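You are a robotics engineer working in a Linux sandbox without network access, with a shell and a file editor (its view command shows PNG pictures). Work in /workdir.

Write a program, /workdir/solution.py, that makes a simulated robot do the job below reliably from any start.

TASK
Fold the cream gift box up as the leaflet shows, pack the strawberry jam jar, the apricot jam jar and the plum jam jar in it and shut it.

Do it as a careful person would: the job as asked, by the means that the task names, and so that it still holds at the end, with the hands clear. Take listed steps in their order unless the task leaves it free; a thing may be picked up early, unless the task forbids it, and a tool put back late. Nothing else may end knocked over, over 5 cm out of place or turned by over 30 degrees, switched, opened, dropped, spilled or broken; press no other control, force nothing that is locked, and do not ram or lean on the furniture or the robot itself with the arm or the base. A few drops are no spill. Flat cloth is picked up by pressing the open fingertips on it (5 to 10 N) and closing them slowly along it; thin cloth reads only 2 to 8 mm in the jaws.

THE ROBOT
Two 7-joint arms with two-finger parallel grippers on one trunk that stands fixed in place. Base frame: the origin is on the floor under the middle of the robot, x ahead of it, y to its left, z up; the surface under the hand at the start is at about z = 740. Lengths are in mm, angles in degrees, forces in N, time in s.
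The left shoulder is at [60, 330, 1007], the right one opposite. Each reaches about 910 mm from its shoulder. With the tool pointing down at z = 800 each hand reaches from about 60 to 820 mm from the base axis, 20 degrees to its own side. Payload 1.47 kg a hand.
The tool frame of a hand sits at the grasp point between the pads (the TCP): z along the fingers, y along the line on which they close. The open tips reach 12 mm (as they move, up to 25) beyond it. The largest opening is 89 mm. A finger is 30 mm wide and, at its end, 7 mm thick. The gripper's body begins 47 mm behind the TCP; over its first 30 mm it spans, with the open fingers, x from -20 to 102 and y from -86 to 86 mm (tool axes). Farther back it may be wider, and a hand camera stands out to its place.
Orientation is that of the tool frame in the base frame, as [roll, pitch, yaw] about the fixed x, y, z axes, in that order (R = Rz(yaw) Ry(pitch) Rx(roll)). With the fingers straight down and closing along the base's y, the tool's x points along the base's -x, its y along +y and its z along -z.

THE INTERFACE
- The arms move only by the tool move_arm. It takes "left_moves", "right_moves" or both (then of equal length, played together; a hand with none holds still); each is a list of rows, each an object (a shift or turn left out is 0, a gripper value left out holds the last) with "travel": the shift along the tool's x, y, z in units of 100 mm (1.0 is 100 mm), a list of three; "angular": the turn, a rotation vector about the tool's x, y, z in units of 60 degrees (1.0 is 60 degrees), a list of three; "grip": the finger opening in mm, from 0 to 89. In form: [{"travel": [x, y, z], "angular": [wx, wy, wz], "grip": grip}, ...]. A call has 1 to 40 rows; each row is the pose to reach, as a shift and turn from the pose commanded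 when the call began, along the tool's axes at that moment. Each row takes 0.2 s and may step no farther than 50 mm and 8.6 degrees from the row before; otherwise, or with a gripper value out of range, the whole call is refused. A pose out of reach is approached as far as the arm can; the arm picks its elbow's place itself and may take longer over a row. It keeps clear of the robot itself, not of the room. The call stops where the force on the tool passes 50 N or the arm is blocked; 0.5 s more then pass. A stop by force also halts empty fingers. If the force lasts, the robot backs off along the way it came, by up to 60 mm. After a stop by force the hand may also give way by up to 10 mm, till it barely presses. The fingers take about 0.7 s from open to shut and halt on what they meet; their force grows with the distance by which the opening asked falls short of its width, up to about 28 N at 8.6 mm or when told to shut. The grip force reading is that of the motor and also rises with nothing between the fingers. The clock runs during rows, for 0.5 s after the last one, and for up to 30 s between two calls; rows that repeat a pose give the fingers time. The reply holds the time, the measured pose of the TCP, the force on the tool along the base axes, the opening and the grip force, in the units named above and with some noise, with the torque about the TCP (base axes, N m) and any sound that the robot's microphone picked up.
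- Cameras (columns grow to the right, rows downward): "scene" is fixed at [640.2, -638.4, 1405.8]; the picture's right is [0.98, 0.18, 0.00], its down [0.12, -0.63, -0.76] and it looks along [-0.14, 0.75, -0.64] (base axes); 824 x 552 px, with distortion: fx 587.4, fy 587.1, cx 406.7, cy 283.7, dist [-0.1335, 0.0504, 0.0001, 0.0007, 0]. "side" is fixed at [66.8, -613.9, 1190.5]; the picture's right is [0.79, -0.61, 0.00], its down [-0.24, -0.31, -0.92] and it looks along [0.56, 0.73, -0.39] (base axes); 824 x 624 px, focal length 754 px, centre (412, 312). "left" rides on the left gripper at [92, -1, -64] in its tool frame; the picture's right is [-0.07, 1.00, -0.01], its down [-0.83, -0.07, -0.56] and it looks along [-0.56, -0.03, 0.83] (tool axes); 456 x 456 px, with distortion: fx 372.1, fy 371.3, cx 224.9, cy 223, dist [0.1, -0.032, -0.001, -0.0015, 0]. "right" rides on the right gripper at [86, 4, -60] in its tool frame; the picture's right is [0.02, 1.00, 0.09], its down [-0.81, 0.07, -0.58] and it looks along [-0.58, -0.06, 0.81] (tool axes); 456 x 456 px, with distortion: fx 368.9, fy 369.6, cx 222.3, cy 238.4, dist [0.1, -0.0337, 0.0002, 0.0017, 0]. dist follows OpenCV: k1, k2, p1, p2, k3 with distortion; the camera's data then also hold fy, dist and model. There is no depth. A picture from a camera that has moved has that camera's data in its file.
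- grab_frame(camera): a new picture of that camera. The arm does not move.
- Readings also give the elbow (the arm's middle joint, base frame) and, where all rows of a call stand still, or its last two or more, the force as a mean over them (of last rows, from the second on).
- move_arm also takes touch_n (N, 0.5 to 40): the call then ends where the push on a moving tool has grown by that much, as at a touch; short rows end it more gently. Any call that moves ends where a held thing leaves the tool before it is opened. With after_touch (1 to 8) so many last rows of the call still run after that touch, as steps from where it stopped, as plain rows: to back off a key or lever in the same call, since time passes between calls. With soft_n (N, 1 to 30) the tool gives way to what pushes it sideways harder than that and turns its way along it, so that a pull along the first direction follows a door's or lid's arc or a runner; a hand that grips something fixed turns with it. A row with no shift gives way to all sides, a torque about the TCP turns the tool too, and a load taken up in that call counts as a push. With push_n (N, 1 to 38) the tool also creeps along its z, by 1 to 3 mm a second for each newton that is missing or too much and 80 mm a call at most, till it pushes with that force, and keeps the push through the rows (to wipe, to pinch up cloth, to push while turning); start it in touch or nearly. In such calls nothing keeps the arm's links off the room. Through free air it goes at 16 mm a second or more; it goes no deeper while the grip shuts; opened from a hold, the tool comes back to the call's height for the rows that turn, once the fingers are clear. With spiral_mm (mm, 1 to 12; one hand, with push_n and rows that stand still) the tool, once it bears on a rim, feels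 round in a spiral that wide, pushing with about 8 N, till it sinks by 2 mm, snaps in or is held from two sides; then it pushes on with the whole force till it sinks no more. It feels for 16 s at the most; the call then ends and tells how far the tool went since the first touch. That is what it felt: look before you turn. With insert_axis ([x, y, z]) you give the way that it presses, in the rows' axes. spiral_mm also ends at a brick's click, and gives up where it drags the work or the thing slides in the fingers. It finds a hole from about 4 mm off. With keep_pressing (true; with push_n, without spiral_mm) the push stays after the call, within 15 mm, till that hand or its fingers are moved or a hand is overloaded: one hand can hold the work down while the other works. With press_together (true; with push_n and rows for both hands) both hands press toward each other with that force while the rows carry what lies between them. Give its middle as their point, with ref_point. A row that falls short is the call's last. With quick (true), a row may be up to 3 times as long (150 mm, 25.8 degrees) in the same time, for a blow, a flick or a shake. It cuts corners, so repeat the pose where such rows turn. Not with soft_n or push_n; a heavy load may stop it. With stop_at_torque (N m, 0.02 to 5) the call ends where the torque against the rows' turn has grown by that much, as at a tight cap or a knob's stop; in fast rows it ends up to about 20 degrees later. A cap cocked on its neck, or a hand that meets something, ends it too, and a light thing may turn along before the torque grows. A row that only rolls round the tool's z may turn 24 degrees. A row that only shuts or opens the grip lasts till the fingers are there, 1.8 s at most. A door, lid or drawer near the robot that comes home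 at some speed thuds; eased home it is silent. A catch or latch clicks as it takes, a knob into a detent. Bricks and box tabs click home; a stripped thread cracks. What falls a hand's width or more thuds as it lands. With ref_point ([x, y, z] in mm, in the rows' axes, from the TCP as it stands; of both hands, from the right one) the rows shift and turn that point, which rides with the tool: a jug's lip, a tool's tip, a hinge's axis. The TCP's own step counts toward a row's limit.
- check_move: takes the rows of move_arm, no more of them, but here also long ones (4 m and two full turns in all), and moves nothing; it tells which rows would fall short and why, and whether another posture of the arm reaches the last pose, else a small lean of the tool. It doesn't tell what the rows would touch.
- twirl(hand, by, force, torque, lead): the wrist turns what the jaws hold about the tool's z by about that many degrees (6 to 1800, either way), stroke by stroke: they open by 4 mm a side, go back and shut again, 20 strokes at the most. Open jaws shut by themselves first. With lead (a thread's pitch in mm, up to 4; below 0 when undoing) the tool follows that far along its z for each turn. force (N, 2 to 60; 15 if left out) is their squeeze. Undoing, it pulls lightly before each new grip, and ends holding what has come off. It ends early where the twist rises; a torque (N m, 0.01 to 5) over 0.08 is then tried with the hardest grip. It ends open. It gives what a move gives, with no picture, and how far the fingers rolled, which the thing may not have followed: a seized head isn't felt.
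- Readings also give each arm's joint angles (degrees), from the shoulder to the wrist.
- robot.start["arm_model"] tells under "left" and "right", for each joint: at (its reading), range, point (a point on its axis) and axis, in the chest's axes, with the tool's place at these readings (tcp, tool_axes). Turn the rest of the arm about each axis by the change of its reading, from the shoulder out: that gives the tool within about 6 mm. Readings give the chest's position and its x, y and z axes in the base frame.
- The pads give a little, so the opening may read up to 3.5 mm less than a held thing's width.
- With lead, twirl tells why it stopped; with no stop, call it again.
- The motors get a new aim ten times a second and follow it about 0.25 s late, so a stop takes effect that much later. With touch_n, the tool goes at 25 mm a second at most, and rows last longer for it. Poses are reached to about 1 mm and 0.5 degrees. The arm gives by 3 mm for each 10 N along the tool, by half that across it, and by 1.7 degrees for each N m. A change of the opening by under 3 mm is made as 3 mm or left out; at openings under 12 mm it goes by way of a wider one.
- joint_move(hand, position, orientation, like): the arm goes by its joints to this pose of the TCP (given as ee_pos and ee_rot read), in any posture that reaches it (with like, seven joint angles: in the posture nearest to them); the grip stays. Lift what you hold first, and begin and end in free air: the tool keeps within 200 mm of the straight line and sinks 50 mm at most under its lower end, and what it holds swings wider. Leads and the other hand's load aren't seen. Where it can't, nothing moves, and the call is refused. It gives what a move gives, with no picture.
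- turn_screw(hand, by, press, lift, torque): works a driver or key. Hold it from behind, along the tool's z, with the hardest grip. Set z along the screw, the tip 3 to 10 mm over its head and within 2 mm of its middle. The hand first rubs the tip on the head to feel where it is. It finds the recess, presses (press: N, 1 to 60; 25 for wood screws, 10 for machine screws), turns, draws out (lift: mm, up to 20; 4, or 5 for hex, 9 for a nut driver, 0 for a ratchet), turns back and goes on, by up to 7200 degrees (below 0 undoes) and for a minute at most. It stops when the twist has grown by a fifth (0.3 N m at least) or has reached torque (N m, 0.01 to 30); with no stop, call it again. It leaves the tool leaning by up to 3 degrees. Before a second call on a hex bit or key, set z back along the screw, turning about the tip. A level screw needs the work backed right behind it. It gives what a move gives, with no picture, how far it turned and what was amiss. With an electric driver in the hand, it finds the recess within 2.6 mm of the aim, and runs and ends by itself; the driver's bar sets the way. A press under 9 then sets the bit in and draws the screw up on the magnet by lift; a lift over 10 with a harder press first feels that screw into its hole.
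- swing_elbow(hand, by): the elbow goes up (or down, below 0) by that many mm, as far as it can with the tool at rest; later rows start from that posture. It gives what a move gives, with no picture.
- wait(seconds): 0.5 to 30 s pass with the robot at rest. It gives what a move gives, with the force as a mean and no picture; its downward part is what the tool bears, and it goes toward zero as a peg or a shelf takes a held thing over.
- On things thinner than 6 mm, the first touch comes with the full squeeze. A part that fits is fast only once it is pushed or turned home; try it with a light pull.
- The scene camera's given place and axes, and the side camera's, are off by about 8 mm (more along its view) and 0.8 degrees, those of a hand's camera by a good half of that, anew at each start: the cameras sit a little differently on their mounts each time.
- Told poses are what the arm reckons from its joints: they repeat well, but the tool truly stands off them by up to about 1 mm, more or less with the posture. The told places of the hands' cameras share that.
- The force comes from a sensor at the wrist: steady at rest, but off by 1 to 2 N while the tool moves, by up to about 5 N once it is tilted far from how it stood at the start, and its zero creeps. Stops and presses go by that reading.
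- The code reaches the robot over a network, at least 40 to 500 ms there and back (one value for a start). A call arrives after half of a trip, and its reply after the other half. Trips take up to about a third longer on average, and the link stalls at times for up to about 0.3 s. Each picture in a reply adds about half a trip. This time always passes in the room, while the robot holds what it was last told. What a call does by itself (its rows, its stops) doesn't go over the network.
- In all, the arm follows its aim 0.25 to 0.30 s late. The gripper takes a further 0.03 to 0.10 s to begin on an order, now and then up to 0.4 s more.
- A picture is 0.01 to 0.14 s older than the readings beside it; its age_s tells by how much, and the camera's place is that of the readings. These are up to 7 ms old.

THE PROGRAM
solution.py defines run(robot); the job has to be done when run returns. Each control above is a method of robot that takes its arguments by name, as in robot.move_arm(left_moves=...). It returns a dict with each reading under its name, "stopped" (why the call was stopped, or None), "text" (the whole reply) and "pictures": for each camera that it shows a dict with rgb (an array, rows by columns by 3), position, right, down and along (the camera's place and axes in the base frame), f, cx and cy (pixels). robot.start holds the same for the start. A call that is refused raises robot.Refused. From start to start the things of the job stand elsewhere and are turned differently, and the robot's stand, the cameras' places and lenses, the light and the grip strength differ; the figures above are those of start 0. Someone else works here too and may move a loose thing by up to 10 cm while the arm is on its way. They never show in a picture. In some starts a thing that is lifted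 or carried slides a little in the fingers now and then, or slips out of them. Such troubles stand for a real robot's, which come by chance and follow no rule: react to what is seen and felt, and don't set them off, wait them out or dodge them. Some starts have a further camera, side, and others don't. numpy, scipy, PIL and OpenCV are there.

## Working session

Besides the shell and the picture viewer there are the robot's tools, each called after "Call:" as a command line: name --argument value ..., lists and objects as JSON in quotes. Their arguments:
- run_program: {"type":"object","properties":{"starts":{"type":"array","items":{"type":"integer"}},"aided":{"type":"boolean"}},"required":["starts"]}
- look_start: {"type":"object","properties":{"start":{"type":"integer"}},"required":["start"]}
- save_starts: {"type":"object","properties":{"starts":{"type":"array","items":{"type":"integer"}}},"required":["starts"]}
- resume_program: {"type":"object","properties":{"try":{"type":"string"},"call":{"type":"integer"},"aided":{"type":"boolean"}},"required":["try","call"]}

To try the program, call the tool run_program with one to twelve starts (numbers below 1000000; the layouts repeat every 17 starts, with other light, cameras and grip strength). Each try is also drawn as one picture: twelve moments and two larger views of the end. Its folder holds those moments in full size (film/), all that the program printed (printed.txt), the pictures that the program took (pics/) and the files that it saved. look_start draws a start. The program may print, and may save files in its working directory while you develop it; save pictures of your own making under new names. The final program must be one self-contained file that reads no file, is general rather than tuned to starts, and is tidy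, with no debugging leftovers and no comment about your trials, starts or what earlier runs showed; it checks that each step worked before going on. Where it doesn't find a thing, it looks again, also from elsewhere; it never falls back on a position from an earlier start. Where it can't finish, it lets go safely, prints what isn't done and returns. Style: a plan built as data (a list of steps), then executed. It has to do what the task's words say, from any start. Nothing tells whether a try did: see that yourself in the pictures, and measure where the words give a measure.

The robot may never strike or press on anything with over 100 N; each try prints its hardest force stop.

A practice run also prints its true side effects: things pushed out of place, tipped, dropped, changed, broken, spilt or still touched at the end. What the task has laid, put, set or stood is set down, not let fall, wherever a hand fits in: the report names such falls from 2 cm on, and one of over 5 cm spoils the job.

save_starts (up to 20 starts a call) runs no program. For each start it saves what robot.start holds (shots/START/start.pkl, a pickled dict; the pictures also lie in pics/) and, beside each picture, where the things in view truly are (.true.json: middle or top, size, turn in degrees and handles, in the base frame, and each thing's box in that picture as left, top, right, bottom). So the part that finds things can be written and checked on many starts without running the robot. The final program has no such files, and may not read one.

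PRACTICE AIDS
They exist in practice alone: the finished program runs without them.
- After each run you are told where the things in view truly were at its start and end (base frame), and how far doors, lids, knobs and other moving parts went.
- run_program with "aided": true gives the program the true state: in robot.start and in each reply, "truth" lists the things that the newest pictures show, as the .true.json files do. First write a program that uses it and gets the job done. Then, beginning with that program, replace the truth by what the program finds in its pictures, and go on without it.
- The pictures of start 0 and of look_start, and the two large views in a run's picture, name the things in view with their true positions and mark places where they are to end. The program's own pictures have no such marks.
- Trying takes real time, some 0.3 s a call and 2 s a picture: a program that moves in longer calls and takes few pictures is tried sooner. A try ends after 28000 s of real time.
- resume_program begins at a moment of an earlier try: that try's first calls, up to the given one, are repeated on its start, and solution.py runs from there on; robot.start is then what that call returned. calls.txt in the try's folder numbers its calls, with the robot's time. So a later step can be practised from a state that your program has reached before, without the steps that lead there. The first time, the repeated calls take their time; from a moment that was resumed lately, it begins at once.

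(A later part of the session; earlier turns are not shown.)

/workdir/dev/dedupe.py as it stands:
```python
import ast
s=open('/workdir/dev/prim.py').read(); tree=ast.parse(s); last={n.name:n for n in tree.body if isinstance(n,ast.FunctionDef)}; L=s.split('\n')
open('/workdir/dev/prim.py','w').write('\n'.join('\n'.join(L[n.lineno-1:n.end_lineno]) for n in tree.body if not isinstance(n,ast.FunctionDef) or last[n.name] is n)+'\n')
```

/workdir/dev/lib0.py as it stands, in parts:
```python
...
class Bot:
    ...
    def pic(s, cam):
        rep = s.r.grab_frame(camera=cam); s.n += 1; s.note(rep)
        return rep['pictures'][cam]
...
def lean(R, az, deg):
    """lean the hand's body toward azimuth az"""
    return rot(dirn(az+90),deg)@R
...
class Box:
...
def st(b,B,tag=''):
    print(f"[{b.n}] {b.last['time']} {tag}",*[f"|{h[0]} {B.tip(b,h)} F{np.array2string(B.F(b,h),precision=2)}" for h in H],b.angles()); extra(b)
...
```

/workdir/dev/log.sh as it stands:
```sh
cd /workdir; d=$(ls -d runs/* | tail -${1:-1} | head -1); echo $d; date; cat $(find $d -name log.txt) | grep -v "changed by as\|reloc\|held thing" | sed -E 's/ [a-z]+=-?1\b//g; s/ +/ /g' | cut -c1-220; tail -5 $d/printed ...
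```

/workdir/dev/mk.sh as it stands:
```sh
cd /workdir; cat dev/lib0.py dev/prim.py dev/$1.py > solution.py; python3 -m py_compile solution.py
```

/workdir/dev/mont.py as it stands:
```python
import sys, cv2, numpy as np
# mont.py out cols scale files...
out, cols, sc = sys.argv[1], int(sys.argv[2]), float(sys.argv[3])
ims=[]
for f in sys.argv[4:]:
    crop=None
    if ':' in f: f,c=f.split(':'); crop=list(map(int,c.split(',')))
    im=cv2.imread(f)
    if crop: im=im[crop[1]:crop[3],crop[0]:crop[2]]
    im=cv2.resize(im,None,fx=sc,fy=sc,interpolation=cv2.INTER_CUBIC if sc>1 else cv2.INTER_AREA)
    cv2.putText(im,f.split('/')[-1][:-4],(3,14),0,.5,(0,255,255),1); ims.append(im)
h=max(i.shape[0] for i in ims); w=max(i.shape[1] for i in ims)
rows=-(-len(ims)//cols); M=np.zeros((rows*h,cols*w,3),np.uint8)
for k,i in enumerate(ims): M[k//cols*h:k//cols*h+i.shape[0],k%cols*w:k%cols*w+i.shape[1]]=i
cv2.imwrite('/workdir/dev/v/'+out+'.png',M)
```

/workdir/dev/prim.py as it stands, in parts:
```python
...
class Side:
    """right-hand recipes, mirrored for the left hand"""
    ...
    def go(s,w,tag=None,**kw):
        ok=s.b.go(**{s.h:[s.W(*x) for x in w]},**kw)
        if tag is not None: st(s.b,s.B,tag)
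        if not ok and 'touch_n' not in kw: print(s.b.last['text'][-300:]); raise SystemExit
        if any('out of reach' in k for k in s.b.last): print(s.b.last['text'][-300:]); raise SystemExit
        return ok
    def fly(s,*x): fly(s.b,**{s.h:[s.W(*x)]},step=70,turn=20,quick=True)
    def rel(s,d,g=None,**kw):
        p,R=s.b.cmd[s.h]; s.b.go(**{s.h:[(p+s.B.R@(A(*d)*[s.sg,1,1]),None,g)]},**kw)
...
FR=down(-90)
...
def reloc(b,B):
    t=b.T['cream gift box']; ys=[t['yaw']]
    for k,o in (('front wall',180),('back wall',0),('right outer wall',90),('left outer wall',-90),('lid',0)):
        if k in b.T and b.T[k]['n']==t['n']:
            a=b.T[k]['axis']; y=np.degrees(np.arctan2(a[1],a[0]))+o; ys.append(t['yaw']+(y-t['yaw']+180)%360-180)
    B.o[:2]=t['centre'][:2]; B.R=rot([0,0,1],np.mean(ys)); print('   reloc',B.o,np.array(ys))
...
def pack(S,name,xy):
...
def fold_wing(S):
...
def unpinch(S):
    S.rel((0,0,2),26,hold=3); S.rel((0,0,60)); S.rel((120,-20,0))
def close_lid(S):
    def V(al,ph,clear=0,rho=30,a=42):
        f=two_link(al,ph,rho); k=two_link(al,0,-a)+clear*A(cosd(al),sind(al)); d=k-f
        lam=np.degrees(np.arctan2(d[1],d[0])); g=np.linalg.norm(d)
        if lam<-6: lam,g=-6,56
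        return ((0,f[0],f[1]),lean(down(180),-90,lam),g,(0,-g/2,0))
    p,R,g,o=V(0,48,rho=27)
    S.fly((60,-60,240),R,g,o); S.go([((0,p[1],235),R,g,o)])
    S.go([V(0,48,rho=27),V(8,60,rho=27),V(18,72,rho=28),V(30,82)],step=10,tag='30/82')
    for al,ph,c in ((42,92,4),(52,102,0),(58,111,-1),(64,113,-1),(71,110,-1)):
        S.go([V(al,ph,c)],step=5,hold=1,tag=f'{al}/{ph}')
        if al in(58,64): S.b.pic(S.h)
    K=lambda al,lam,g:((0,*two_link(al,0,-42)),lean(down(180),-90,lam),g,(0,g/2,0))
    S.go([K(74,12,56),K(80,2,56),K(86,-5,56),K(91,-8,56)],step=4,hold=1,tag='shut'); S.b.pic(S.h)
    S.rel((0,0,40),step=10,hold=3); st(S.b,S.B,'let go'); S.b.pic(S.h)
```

```bash
cd /workdir; dev/log.sh | sed -E 's/ [lr](fe|be|iw|ow|wt)=[0-9]+//g'; ls runs/037*/pics
```

```text
runs/037_start0
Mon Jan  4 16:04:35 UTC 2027
[5] t=354.4 lifted | l p[675.4 108.5 875.3] e[-0.4 -0.5 -0.7] 0.4 F[ 1.2 0.1 -1.3] g44.7 | r p[ 400.7 -258.2 859. ] e[ 0. -0.1 0. ] 0.1 F[-0.1 -0.1 0.2] g0.0
[8] t=362.1 down | l p[469.9 -75.2 789.1] e[0. 0. 0.] 0.0 F[ 1.3 -0.3 0.7] g44.7 | r p[ 400.7 -258.2 859. ] e[ 0. -0.1 0. ] 0.1 F[0. 0.3 0.1] g0.0
[11] 367.3 packed |l [-200.5 -17.2 114.2] F[ 0.26 1.11 -0.1 ] |r [186.1 -44.2 94.6] F[ 0.12 -0.4 0.1 ] rlw=-2 @452,-74,742/-92/0
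[15] t=374.9 lifted | l p[607.1 226.2 875.8] e[-0.2 0.1 -0.2] 0.3 F[ 1. 0.4 -0.3] g0.0 | r p[ 400.7 -258.2 859. ] e[ 0. -0.1 0. ] 0.1 F[ 0. 0.1 -0.1] g0.0
[18] t=381.9 down | l p[ 426.8 -105.4 785.2] e[-0. 0.7 0.2] 0.4 F[ 1.1 -0.2 0.1] g0.0 | r p[ 400.7 -258.2 859. ] e[ 0. -0.1 0. ] 0.1 F[-0.6 0. -0.1] g0.0
[21] 387.5 packed |l [-200.2 -18.2 113.9] F[0.47 0.92 0. ] |r [186.1 -44.2 94.7] F[-0.39 -0.22 -0.1 ] rlw=-2 @452,-74,742/-92/0
[25] t=395.7 lifted | l p[529.6 229.7 875.4] e[-0.6 0.5 -0.6] 0.2 F[ 1.1 0.3 -1.3] g44.7 | r p[ 400.8 -258.2 859. ] e[ 0.1 -0.1 0. ] 0.1 F[-0.3 0.1 -0.1] g0.0
[28] t=402.6 down | l p[429.4 -40.2 788.4] e[0. 0. 0.] 0.0 F[ 1.3 -0.7 0. ] g44.7 | r p[ 400.7 -258.2 859. ] e[ 0. -0.1 0. ] 0.1 F[-0.4 0.2 0. ] g0.0
[31] 408.0 packed |l [-200.8 -17.3 114. ] F[0.56 1.02 0. ] |r [186.1 -44.2 94.7] F[-0.18 -0.51 0. ] rlw=-2 @452,-74,742/-92/0
[36] 415.7 touch |l [-200.6 -17.4 113.9] F[0.36 1.01 0.1 ] |r [ 0.7 59.2 221. ] F[ 0.23 -0.69 0.2 ] bw=89 fw=89 rlw=-2 @452,-74,742/-92/0
[37] 417.8 fwd |l [-200.6 -17.5 114. ] F[0.36 1.01 0.1 ] |r [ 0.4 34.2 219.7] F[ 2.13 -0.82 10.1 ] bw=90 fw=89 l=7 rlw=-2 @452,-74,742/-92/0
[38] 420.0 k1 |l [-200.6 -17.5 114. ] F[0.46 1.02 0.2 ] |r [ 0.3 19.9 192.5] F[ 1.36 -1.45 4.4 ] bw=90 fw=89 l=5 rlw=-2 tf=67 @453,-74,749/-92/7
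[39] 421.5 k2 |l [-200.6 -17.4 114. ] F[0.47 0.92 0.1 ] |r [ -0.1 14.9 172.2] F[ 0.16 -1.59 2.9 ] bw=90 fw=89 l=5 rlw=-2 tf=91 @453,-74,749/-92/7
[40] 423.8 rel |l [-200.6 -17.4 113.9] F[0.46 1.02 0.1 ] |r [ 0. 20.3 234.7] F[ 0.12 -0.4 -0.1 ] bw=89 fw=89 l=4 tf=45 @452,-74,742/-92/0
[46] 433.3 pinched |l [-89.4 -7.6 24. ] F[-2.17 -3.39 15.7 ] |r [199. 20.9 235. ] F[ 0.12 -0.4 -0.1 ] bw=89 fw=89 l=2 tf=42 @456,-75,742/-92/0
[48] 441.8 wing 100 |l [-90.3 -8.3 23.6] F[-0.73 -1.83 5.5 ] |r [ 85.2 45.4 115.1] F[ 2.87 0.91 -0.6 ] fw=90 l=4 rlw=102 @455,-74,742/-93/0
[49] 444.4 wing flat |l [-91. -8.5 23.3] F[-2.17 -3.03 7.56] |r [ 59.2 57.9 115.5] F[3.49 0.1 0.81] fw=90 rlw=172 tf=36 @456,-73,742/-92/0
[50] 447.7 wing rel |l [-90.4 -8.1 23.2] F[-0.32 -2.11 5.6 ] |r [198.2 35.2 115.6] F[ 0.51 -0.18 0.1 ] bw=90 fw=90 l=3 rlw=92 @455,-74,742/-92/0
204 452.5 s grab_frame
195_scene.json
195_scene.png
229_scene.json
229_scene.png
239_scene.json
239_scene.png
252_scene.json
252_scene.png
```

```bash
cd /workdir; p=runs/037_start0/pics; python3 dev/mont.py a 2 1.4 $(for f in $p/*scene.png; do echo $f:200,96,656,500; done); cat runs/037_start0/printed.txt
```

```text
(no output)
```

View /workdir/dev/v/a.png

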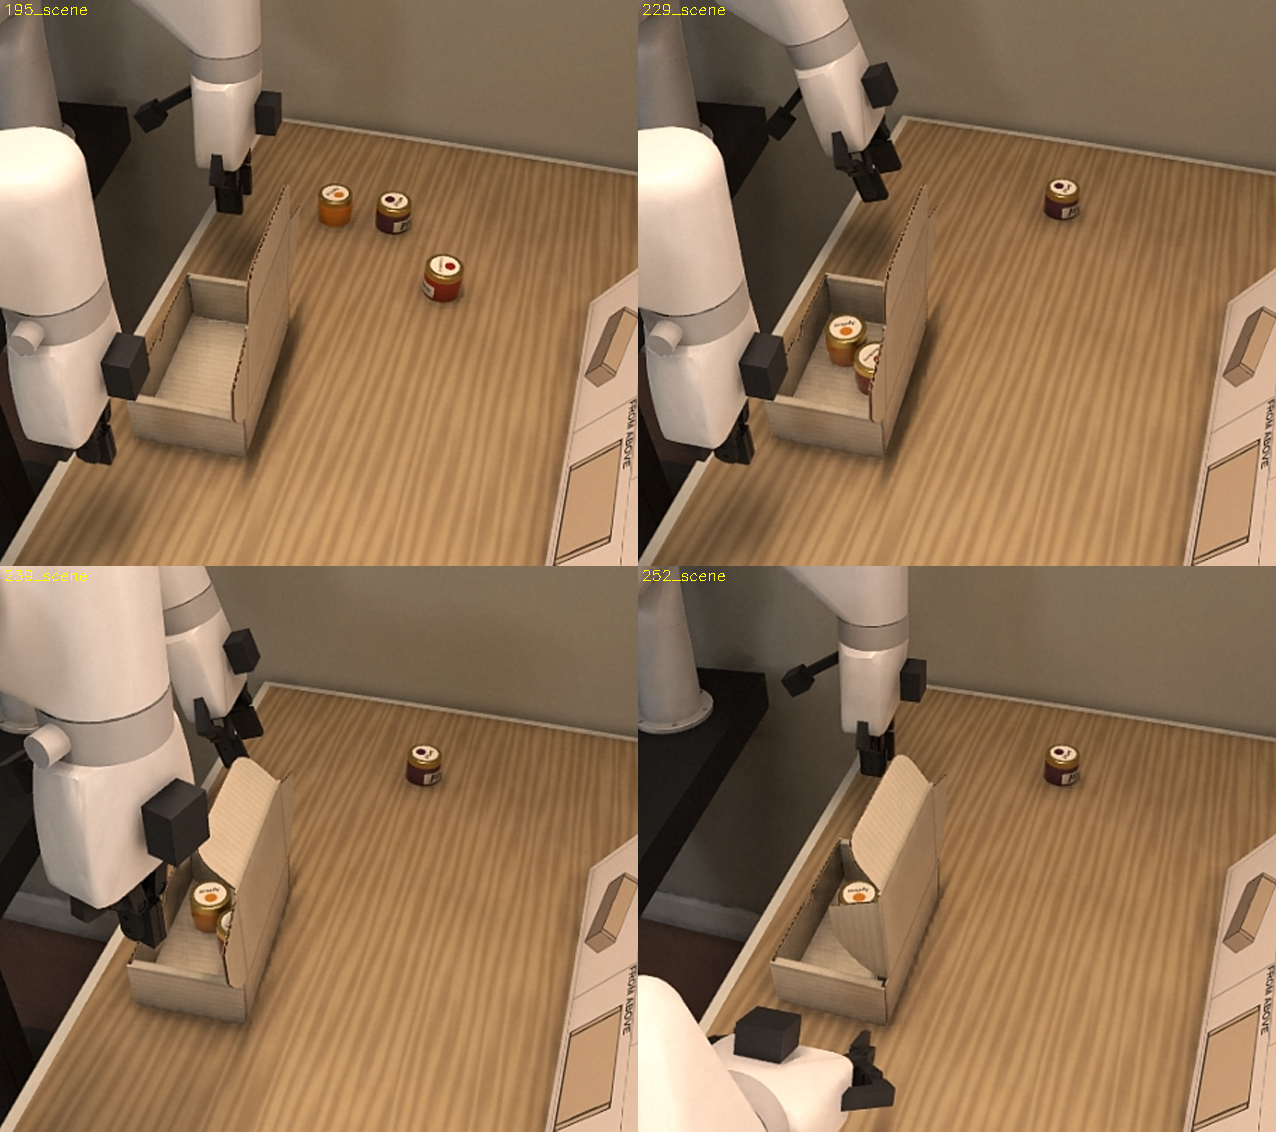

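```bash
cd /workdir; cat >> dev/prim.py <<'E'
def pinch_side(S):
    S.fly((90,-22,85),FR,26)
    S.go([((89.8,-22,75),FR,26),((89.8,-22,24),FR,26)])
    S.go([((89.8,-22,24),FR,0)]); S.rel((0,0,-2),step=1,hold=1); st(S.b,S.B,'pinched')
E
python3 dev/dedupe.py
cat > dev/e6.py <<'E'
def run(robot):
    b = Bot(robot); B=Box((449,-71.3,740),-92.3); R=Side(b,B,1); L=Side(b,B,-1)
    b.pic('scene'); reloc(b,B)
    pack(L,'plum jam jar',(33,-17))
    reloc(b,B); R.rel((0,-60,0)); pinch_side(R); fold_wing(L); unpinch(R); L.rel((40,0,0))
    b.pic('scene'); reloc(b,B); R.rel((0,0,120)); st(b,B,'before')
    close_lid(R); R.rel((150,0,50)); b.pic('scene'); st(b,B,'end')
E
sed -i 's/S.b.pic(S.h)$/pass/; s/; S.b.pic(S.h)//' dev/prim.py; dev/mk.sh e6
```

```text
(no output)
```

Call:
resume_program --try "runs/037_start0" --call 204 --aided true

```text
start 0: the program ran to its end; ended at 530 s after 38 calls; force stops 0; side effects: none; picture: runs/038_start0/film.png
truly, at the start (base frame, mm): cream gift box middle [449.0, -71.0, 742.0], turned -92.0 degrees; strawberry jam jar middle [682.0, 112.0, 760.0], turned -90.0 degrees; cream gift box inside top [453.0, -71.0, 743.0], turned -92.0 degrees; apricot jam jar middle [536.0, 233.0, 760.0], turned -123.0 degrees; plum jam jar middle [613.0, 230.0, 760.0], turned 74.0 degrees; cream gift box right outer wall middle [444.0, -194.0, 742.0], turned to -0.0 degrees (shut 90.0, open 0.0); cream gift box right wall top middle [443.0, -226.0, 742.0], turned to 0.0 degrees (shut 90.0, open 0.0); cream gift box right front ear middle [360.0, -183.0, 742.0], turned to -0.0 degrees (shut 90.0, open 0.0); cream gift box right back ear middle [528.0, -189.0, 742.0], turned to 0.0 degrees (shut 90.0, open 0.0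); cream gift box front wall middle [364.0, -68.0, 742.0], turned to 0.0 degrees (shut 90.0, open 0.0); cream gift box back wall middle [534.0, -75.0, 742.0], turned to -0.0 degrees (shut 90.0, open 0.0); cream gift box right inner wall middle [441.0, -258.0, 742.0], turned to 0.0 degrees (shut 90.0, open 0.0); cream gift box right lid wing middle [615.0, -181.0, 742.0], turned to 0.0 degrees (shut 90.0, open 0.0); cream gift box lid middle [618.0, -78.0, 742.0], turned to -0.0 degrees (shut 90.0, open 0.0); cream gift box left outer wall middle [454.0, 51.0, 742.0], turned to -0.0 degrees (shut 90.0, open 0.0); cream gift box left front ear middle [369.0, 47.0, 742.0], turned to -0.0 degrees (shut 90.0, open 0.0)
truly, at the end (base frame, mm): cream gift box middle [481.0, -71.0, 742.0], turned -95.0 degrees; cream gift box inside top [485.0, -71.0, 743.0], turned -95.0 degrees; apricot jam jar middle [517.0, -28.0, 763.0], turned 175.0 degrees; plum jam jar middle [508.0, -121.0, 763.0], turned 56.0 degrees; cream gift box right lid wing middle [472.0, -152.0, 819.0], turned to 91.3 degrees (shut 90.0, open 0.0); cream gift box right wall top middle [472.0, -161.0, 800.0], turned to 87.5 degrees (shut 90.0, open 0.0); cream gift box left lid wing middle [505.0, 31.0, 838.0], turned to -7.8 degrees (shut 90.0, open 0.0); cream gift box tuck flap middle [427.0, -66.0, 871.0], turned to 38.0 degrees (shut 90.0, open 0.0); cream gift box right front ear middle [440.0, -157.0, 770.0], turned to 89.5 degrees (shut 90.0, open 0.0); cream gift box right outer wall middle [472.0, -164.0, 771.0], turned to 89.5 degrees (shut 90.0, open 0.0); cream gift box left wall top middle [489.0, 19.0, 799.0], turned to 94.8 degrees (shut 90.0, open 0.0); cream gift box lid middle [494.0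, -72.0, 835.0], turned to 49.3 degrees (shut 90.0, open 0.0); cream gift box left outer wall middle [490.0, 22.0, 771.0], turned to 89.6 degrees (shut 90.0, open 0.0); cream gift box left inner wall middle [489.0, 15.0, 771.0], turned to 84.5 degrees (shut 90.0, open 0.0); cream gift box left front ear middle [458.0, 22.0, 770.0], turned to 89.5 degrees (shut 90.0, open 0.0); cream gift box front wall middle [424.0, -65.0, 770.0], turned to 89.4 degrees (shut 90.0, open 0.0)
truly, parts that move: cream gift box right outer wall turns from 90 (shut) to 0 (open) degrees: -0 at the start, -0 to 89.5 on the way, 89.5 at the end; cream gift box right wall top turns from 90 (shut) to 0 (open) degrees: 0 at the start, 0 to 88.9 on the way, 87.5 at the end; cream gift box right front ear turns from 90 (shut) to 0 (open) degrees: -0 at the start, -0 to 89.5 on the way, 89.5 at the end; cream gift box right back ear turns from 90 (shut) to 0 (open) degrees: 0 at the start, 0 to 0 on the way, 0 at the end; cream gift box front wall turns from 90 (shut) to 0 (open) degrees: 0 at the start, 0 to 89.5 on the way, 89.4 at the end; cream gift box back wall turns from 90 (shut) to 0 (open) degrees: -0 at the start, -0 to 90.8 on the way, 90.8 at the end; cream gift box right inner wall turns from 90 (shut) to 0 (open) degrees: 0 at the start, 0 to 0 on the way, 0 at the end; cream gift box right lid wing turns from 90 (shut) to 0 (open) degrees: 0 at the start, -1.5 to 172 on the way, 91.3 at the end
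```

```bash
cd /workdir; dev/log.sh | sed -E 's/ [lr](fe|be|iw|ow|wt)=[0-9]+//g'; ls runs/038*/pics;  p=runs/038_start0/pics; python3 dev/mont.py a 2 1.4 $(for f in $(ls $p/*scene.png | tail -2); do echo $f:200,96,656,500; done)
```

```text
runs/038_start0
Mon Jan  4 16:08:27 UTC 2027
[5] t=460.2 lifted | l p[644.3 263.4 875.2] e[-0.3 -0.3 -0.8] 0.2 F[ 1. 0.3 -1.1] g44.7 | r p[ 478.8 -288. 865.1] e[-0.1 0. 0.1] 0.0 F[ 0.2 -0.1 0.2] g72.0
[8] t=467.1 down | l p[ 433.4 -103.8 789.1] e[0. 0. 0.] 0.0 F[ 1.2 -0.9 0. ] g44.7 | r p[ 478.7 -288.1 865.1] e[-0.2 -0.1 0.1] 0.0 F[-0.1 -0.1 0. ] g72.0
[11] 472.5 packed |l [-200.9 -16.5 113.9] F[0.62 0.86 0.1 ] |r [197.4 37.6 114.8] F[0.08 0.21 0.2 ] l=3 rlw=91 @461,-73,742/-95/0
[16] 482.8 pinched |l [-200.2 -16.8 114.1] F[ 0.42 0.84 -0.1 ] |r [ 87.5 -16.6 30.3] F[ 5.02 -6.15 22.7 ] bw=84 fw=88 l=42 rlw=94 @465,-70,757/-95/16
[18] 491.1 wing 100 |l [-95.7 49.1 116.9] F[-7.1 4.84 3.6 ] |r [ 88.7 -16.7 28.5] F[10.13 -6.05 20.7 ] fw=88 llw=26 l=42 rlw=94 tf=34 @463,-71,756/-93/15
[19] 493.7 wing flat |l [-72.6 60.4 120.6] F[-15.14 -4.59 14.04] |r [ 86.4 -15.7 30.2] F[ 0.89 -3.08 20.26] fw=88 llw=25 l=42 rlw=94 tf=35 @468,-70,757/-96/16
[20] 497.0 wing rel |l [-199.5 34.7 115. ] F[ 2.77 -0.64 1.8 ] |r [ 86.9 -15.6 29.7] F[ 2.7 -4.06 20.5 ] bw=84 fw=88 llw=9 l=42 rlw=94 @467,-70,757/-95/16
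[26] 504.7 before |l [-235. 28.6 115.2] F[ 2.68 -0.63 1.8 ] |r [215. -45.4 203.4] F[-0.38 -0.24 0.2 ] llw=9 l=18 rlw=91 tf=35 @466,-69,742/-96/0
[29] 512.8 30/82 |l [-235.2 28.7 115.3] F[ 2.56 -0.44 1.7 ] |r [ 1.9 1.1 142. ] F[1.18 0.22 2.3 ] bw=90 fw=89 llw=6 l=40 rlw=91 tf=49 @466,-69,742/-96/0
[30] 515.0 42/92 |l [-235.2 28.6 115.4] F[ 2.57 -0.54 1.8 ] |r [ 1.1 -12.6 120. ] F[ 1.19 -2.79 4.3 ] bw=90 fw=89 l=52 rlw=91 tf=62 @466,-69,742/-96/0
[31] 516.9 52/102 |l [-235.2 28.6 115.3] F[ 2.66 -0.43 1.7 ] |r [ 0.6 -20.5 103.3] F[-1.77 -1.39 2.8 ] bw=90 fw=89 llw=-9 l=63 rlw=91 tf=60 @474,-69,742/-96/0
[32] 518.6 58/111 |l [-235.2 28.6 115.3] F[ 2.66 -0.43 1.7 ] |r [ 1.9 -22.3 92.3] F[ 1.23 -1.18 2.1 ] bw=90 fw=89 llw=-15 l=70 rlw=91 tf=56 @480,-71,742/-95/0
[33] 520.2 64/113 |l [-235.2 28.7 115.3] F[ 2.67 -0.53 1.7 ] |r [ 1.2 -24.8 84.3] F[-0.84 -0.59 2.1 ] bw=90 fw=89 llw=-18 l=76 rlw=91 tf=55 @481,-70,742/-96/0
[34] 521.9 71/110 |l [-235.2 28.7 115.3] F[ 2.57 -0.54 1.6 ] |r [ 2.3 -27.3 74.2] F[-0.09 -1.11 1.6 ] bw=90 fw=89 llw=-21 l=81 rlw=91 tf=54 @481,-71,742/-96/0
[35] 524.6 shut |l [-235.2 28.6 115.4] F[ 2.58 -0.64 1.7 ] |r [ 0.6 -36.1 67.8] F[2. 2.11 7.1 ] bw=91 fw=89 llw=-24 l=87 rlw=91 tf=38 @481,-70,742/-96/0
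[36] 526.8 let go |l [-235.2 28.7 115.3] F[ 2.59 -0.6 1.64] |r [ 1.4 -37.8 103.8] F[-0.2 0.14 0.88] bw=91 fw=89 llw=-8 l=63 rlw=91 tf=38 @481,-70,742/-96/0
[38] 529.3 end |l [-235.2 28.7 115.4] F[ 2.68 -0.63 1.7 ] |r [150.2 -37.9 154.1] F[0.1 0.01 0.2 ] fw=89 llw=-8 l=49 rlw=91 tf=38 @481,-71,742/-95/0
242 529.6 s grab_frame
255_scene.json
255_scene.png
256_scene.json
256_scene.png
281_scene.json
281_scene.png
294_scene.json
294_scene.png
```

View /workdir/dev/v/a.png

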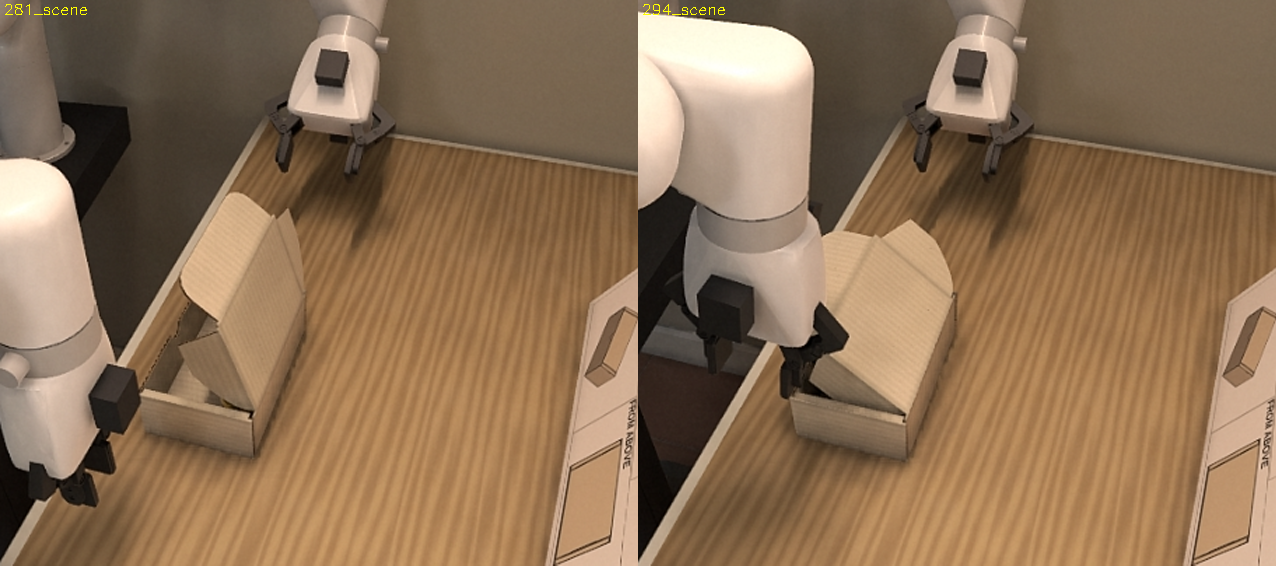

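```bash
cd /workdir; cat >> dev/prim.py <<'E'
def pinch_side(S):
    R=lean(FR,-90,30)
    S.fly((170,-30,85),R,26)
    S.go([((90,-20,85),R,26),((89.8,-8,50),R,26),((89.8,-8,30),R,26)])
    S.go([((89.8,-8,30),R,0)]); S.rel((0,0,-2),step=1,hold=1); st(S.b,S.B,'pinched')
def unpinch(S):
    S.rel((0,0,2),26,hold=3); S.rel((0,-12,55)); S.rel((120,-20,0))
E
python3 dev/dedupe.py; dev/mk.sh e6
```

```text
(no output)
```

Call:
resume_program --try "runs/037_start0" --call 204 --aided true

```text
start 0: the program ran to its end; ended at 533 s after 39 calls; force stops 0; side effects: none; picture: runs/039_start0/film.png
truly, at the start (base frame, mm): cream gift box middle [449.0, -71.0, 742.0], turned -92.0 degrees; strawberry jam jar middle [682.0, 112.0, 760.0], turned -90.0 degrees; cream gift box inside top [453.0, -71.0, 743.0], turned -92.0 degrees; apricot jam jar middle [536.0, 233.0, 760.0], turned -123.0 degrees; plum jam jar middle [613.0, 230.0, 760.0], turned 74.0 degrees; cream gift box right outer wall middle [444.0, -194.0, 742.0], turned to -0.0 degrees (shut 90.0, open 0.0); cream gift box right wall top middle [443.0, -226.0, 742.0], turned to 0.0 degrees (shut 90.0, open 0.0); cream gift box right front ear middle [360.0, -183.0, 742.0], turned to -0.0 degrees (shut 90.0, open 0.0); cream gift box right back ear middle [528.0, -189.0, 742.0], turned to 0.0 degrees (shut 90.0, open 0.0); cream gift box front wall middle [364.0, -68.0, 742.0], turned to 0.0 degrees (shut 90.0, open 0.0); cream gift box back wall middle [534.0, -75.0, 742.0], turned to -0.0 degrees (shut 90.0, open 0.0); cream gift box right inner wall middle [441.0, -258.0, 742.0], turned to 0.0 degrees (shut 90.0, open 0.0); cream gift box right lid wing middle [615.0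, -181.0, 742.0], turned to 0.0 degrees (shut 90.0, open 0.0); cream gift box lid middle [618.0, -78.0, 742.0], turned to -0.0 degrees (shut 90.0, open 0.0); cream gift box left outer wall middle [454.0, 51.0, 742.0], turned to -0.0 degrees (shut 90.0, open 0.0); cream gift box left front ear middle [369.0, 47.0, 742.0], turned to -0.0 degrees (shut 90.0, open 0.0)
truly, at the end (base frame, mm): cream gift box middle [477.0, -75.0, 742.0], turned -95.0 degrees; strawberry jam jar middle [501.0, -79.0, 763.0], turned -122.0 degrees; cream gift box inside top [481.0, -75.0, 743.0], turned -95.0 degrees; apricot jam jar middle [465.0, -41.0, 763.0], turned -162.0 degrees; plum jam jar middle [456.0, -108.0, 763.0], turned 28.0 degrees; cream gift box right lid wing middle [468.0, -156.0, 820.0], turned to 91.3 degrees (shut 90.0, open 0.0); cream gift box right wall top middle [469.0, -165.0, 800.0], turned to 88.1 degrees (shut 90.0, open 0.0); cream gift box left lid wing middle [500.0, 27.0, 837.0], turned to -3.7 degrees (shut 90.0, open 0.0); cream gift box tuck flap middle [424.0, -70.0, 869.0], turned to 42.9 degrees (shut 90.0, open 0.0); cream gift box right front ear middle [437.0, -162.0, 769.0], turned to 89.5 degrees (shut 90.0, open 0.0); cream gift box right outer wall middle [468.0, -168.0, 771.0], turned to 89.5 degrees (shut 90.0, open 0.0); cream gift box left wall top middle [486.0, 15.0, 799.0], turned to 95.0 degrees (shut 90.0, open 0.0); cream gift box lid middle [490.0, -76.0, 835.0], turned to 48.4 degrees (shut 90.0, open 0.0); cream gift box left outer wall middle [486.0, 18.0, 771.0], turned to 89.6 degrees (shut 90.0, open 0.0); cream gift box left back ear middle [516.0, 12.0, 769.0], turned to 89.5 degrees (shut 90.0, open 0.0); cream gift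 box left inner wall middle [485.0, 12.0, 771.0], turned to 85.2 degrees (shut 90.0, open 0.0)
truly, parts that move: cream gift box right outer wall turns from 90 (shut) to 0 (open) degrees: -0 at the start, -0 to 90.4 on the way, 89.5 at the end; cream gift box right wall top turns from 90 (shut) to 0 (open) degrees: 0 at the start, 0 to 88.9 on the way, 88.1 at the end; cream gift box right front ear turns from 90 (shut) to 0 (open) degrees: -0 at the start, -0 to 89.5 on the way, 89.5 at the end; cream gift box right back ear turns from 90 (shut) to 0 (open) degrees: 0 at the start, 0 to 0 on the way, 0 at the end; cream gift box front wall turns from 90 (shut) to 0 (open) degrees: 0 at the start, 0 to 89.7 on the way, 89.7 at the end; cream gift box back wall turns from 90 (shut) to 0 (open) degrees: -0 at the start, -0 to 91.3 on the way, 91.3 at the end; cream gift box right inner wall turns from 90 (shut) to 0 (open) degrees: 0 at the start, 0 to 0 on the way, 0 at the end; cream gift box right lid wing turns from 90 (shut) to 0 (open) degrees: 0 at the start, 0 to 91.4 on the way, 91.3 at the end
```

```bash
cd /workdir; dev/log.sh | sed -E 's/ [lr](fe|be|iw|ow|wt)=[0-9]+//g';  p=runs/039_start0/pics; python3 dev/mont.py a 2 1.4 $(for f in $(ls $p/*scene.png | tail -2); do echo $f:200,96,656,500; done)
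```

```text
runs/039_start0
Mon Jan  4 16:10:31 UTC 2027
[5] t=460.2 lifted | l p[644.3 263.4 875.2] e[-0.3 -0.3 -0.8] 0.2 F[ 1. 0.3 -1.1] g44.7 | r p[ 478.8 -288. 865.1] e[-0.1 0. 0.1] 0.0 F[ 0.2 -0.1 0.2] g72.0
[8] t=467.1 down | l p[ 433.4 -103.8 789.1] e[0. 0. 0.] 0.0 F[ 1.2 -0.9 0. ] g44.7 | r p[ 478.7 -288.1 865.1] e[-0.2 -0.1 0.1] 0.0 F[-0.1 -0.1 0. ] g72.0
[11] 472.5 packed |l [-200.9 -16.5 113.9] F[0.62 0.86 0.1 ] |r [197.4 37.6 114.8] F[0.08 0.21 0.2 ] l=3 rlw=91 @461,-73,742/-95/0
[16] 484.0 pinched |l [-200.3 -16.4 114. ] F[0.42 0.84 0. ] |r [90.4 -8.7 29.9] F[ 0.66 -2.65 6.1 ] bw=90 fw=90 l=3 rlw=91 @462,-73,742/-96/0
[18] 492.5 wing 100 |l [-90. 45.3 115. ] F[-2.22 0.09 2.1 ] |r [92.7 -8.7 29.5] F[ 4.82 -3.05 9.3 ] bw=91 fw=90 llw=62 l=11 rlw=91 @461,-75,743/-96/1
[19] 495.1 wing flat |l [-66. 58.4 115.4] F[-6.89 -0.89 4.1 ] |r [95.3 -7.2 29.6] F[ 6.56 -1.35 5.62] fw=90 llw=61 l=6 rlw=91 tf=34 @465,-79,744/-97/1
[20] 498.4 wing rel |l [-200.3 34.7 115. ] F[ 2.76 -0.54 1.7 ] |r [90.3 -9. 29.5] F[ 0.2 -3.1 5.4] bw=91 fw=90 llw=31 l=5 rlw=91 @460,-73,742/-95/0
[26] 506.9 before |l [-239. 38.1 115. ] F[ 2.57 -0.67 1.8 ] |r [209.6 -41. 204.1] F[ 0.14 -0.49 0.4 ] llw=31 rlw=91 tf=35 @460,-73,742/-95/0
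 resync right 2.183042138731409
[29] 514.8 30/82 |l [-239. 37.8 115. ] F[ 2.66 -0.57 1.9 ] |r [ -0.1 1.2 143.5] F[ 1.07 -0.71 5.2 ] bw=91 fw=90 llw=28 l=31 rlw=91 tf=73 @460,-73,742/-95/0
[30] 517.1 42/92 |l [-238.9 37.7 115.1] F[ 2.56 -0.57 2. ] |r [ -1. -12.9 120.5] F[ 0.85 -2.74 6.2 ] bw=91 fw=90 llw=18 l=38 rlw=91 tf=94 @464,-72,742/-95/0
[32] 519.8 52/102 |l [-239. 37.9 115. ] F[ 2.55 -0.47 1.8 ] |r [ -0.7 -20.4 101.6] F[-1.23 -1.92 2.6 ] bw=91 fw=90 llw=-4 l=60 rlw=91 tf=67 @471,-73,742/-95/0
[33] 521.5 58/111 |l [-239. 37.8 115. ] F[ 2.46 -0.58 1.9 ] |r [ 0.2 -21.5 92.6] F[-0.03 -0.81 2.3 ] bw=91 fw=90 llw=-9 l=66 rlw=91 tf=68 @476,-75,742/-95/0
[34] 523.1 64/113 |l [-238.9 37.8 115. ] F[ 2.46 -0.58 1.8 ] |r [ 0.1 -24.1 84.1] F[-0.12 -0.91 2. ] bw=91 fw=90 llw=-14 l=72 rlw=91 tf=65 @477,-75,742/-95/0
[35] 524.8 71/110 |l [-239. 37.8 115. ] F[ 2.56 -0.57 1.8 ] |r [ 0.5 -27.4 73.6] F[ 0.21 -1.19 1.8 ] fw=90 llw=-18 l=78 rlw=91 tf=64 @477,-75,742/-95/0
[36] 527.4 shut |l [-238.9 37.9 115. ] F[ 2.66 -0.57 1.7 ] |r [ -0.1 -35.3 67.8] F[2.1 2.3 7.6] bw=91 fw=90 llw=-24 l=86 rlw=91 tf=43 @477,-75,742/-95/0
[37] 530.5 let go |l [-238.9 37.8 115. ] F[ 2.58 -0.62 1.78] |r [ -1. -37.3 102.7] F[-0.05 0.06 1.21] fw=90 llw=-8 l=64 rlw=91 tf=43 @477,-75,742/-95/0
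[39] 532.1 end |l [-238.9 37.9 115. ] F[ 2.88 -0.75 2. ] |r [149.7 -38.2 152.4] F[-0.5 -0.04 0. ] llw=-4 l=48 rlw=91 tf=43 @477,-75,742/-95/0
243 532.4 s grab_frame
```

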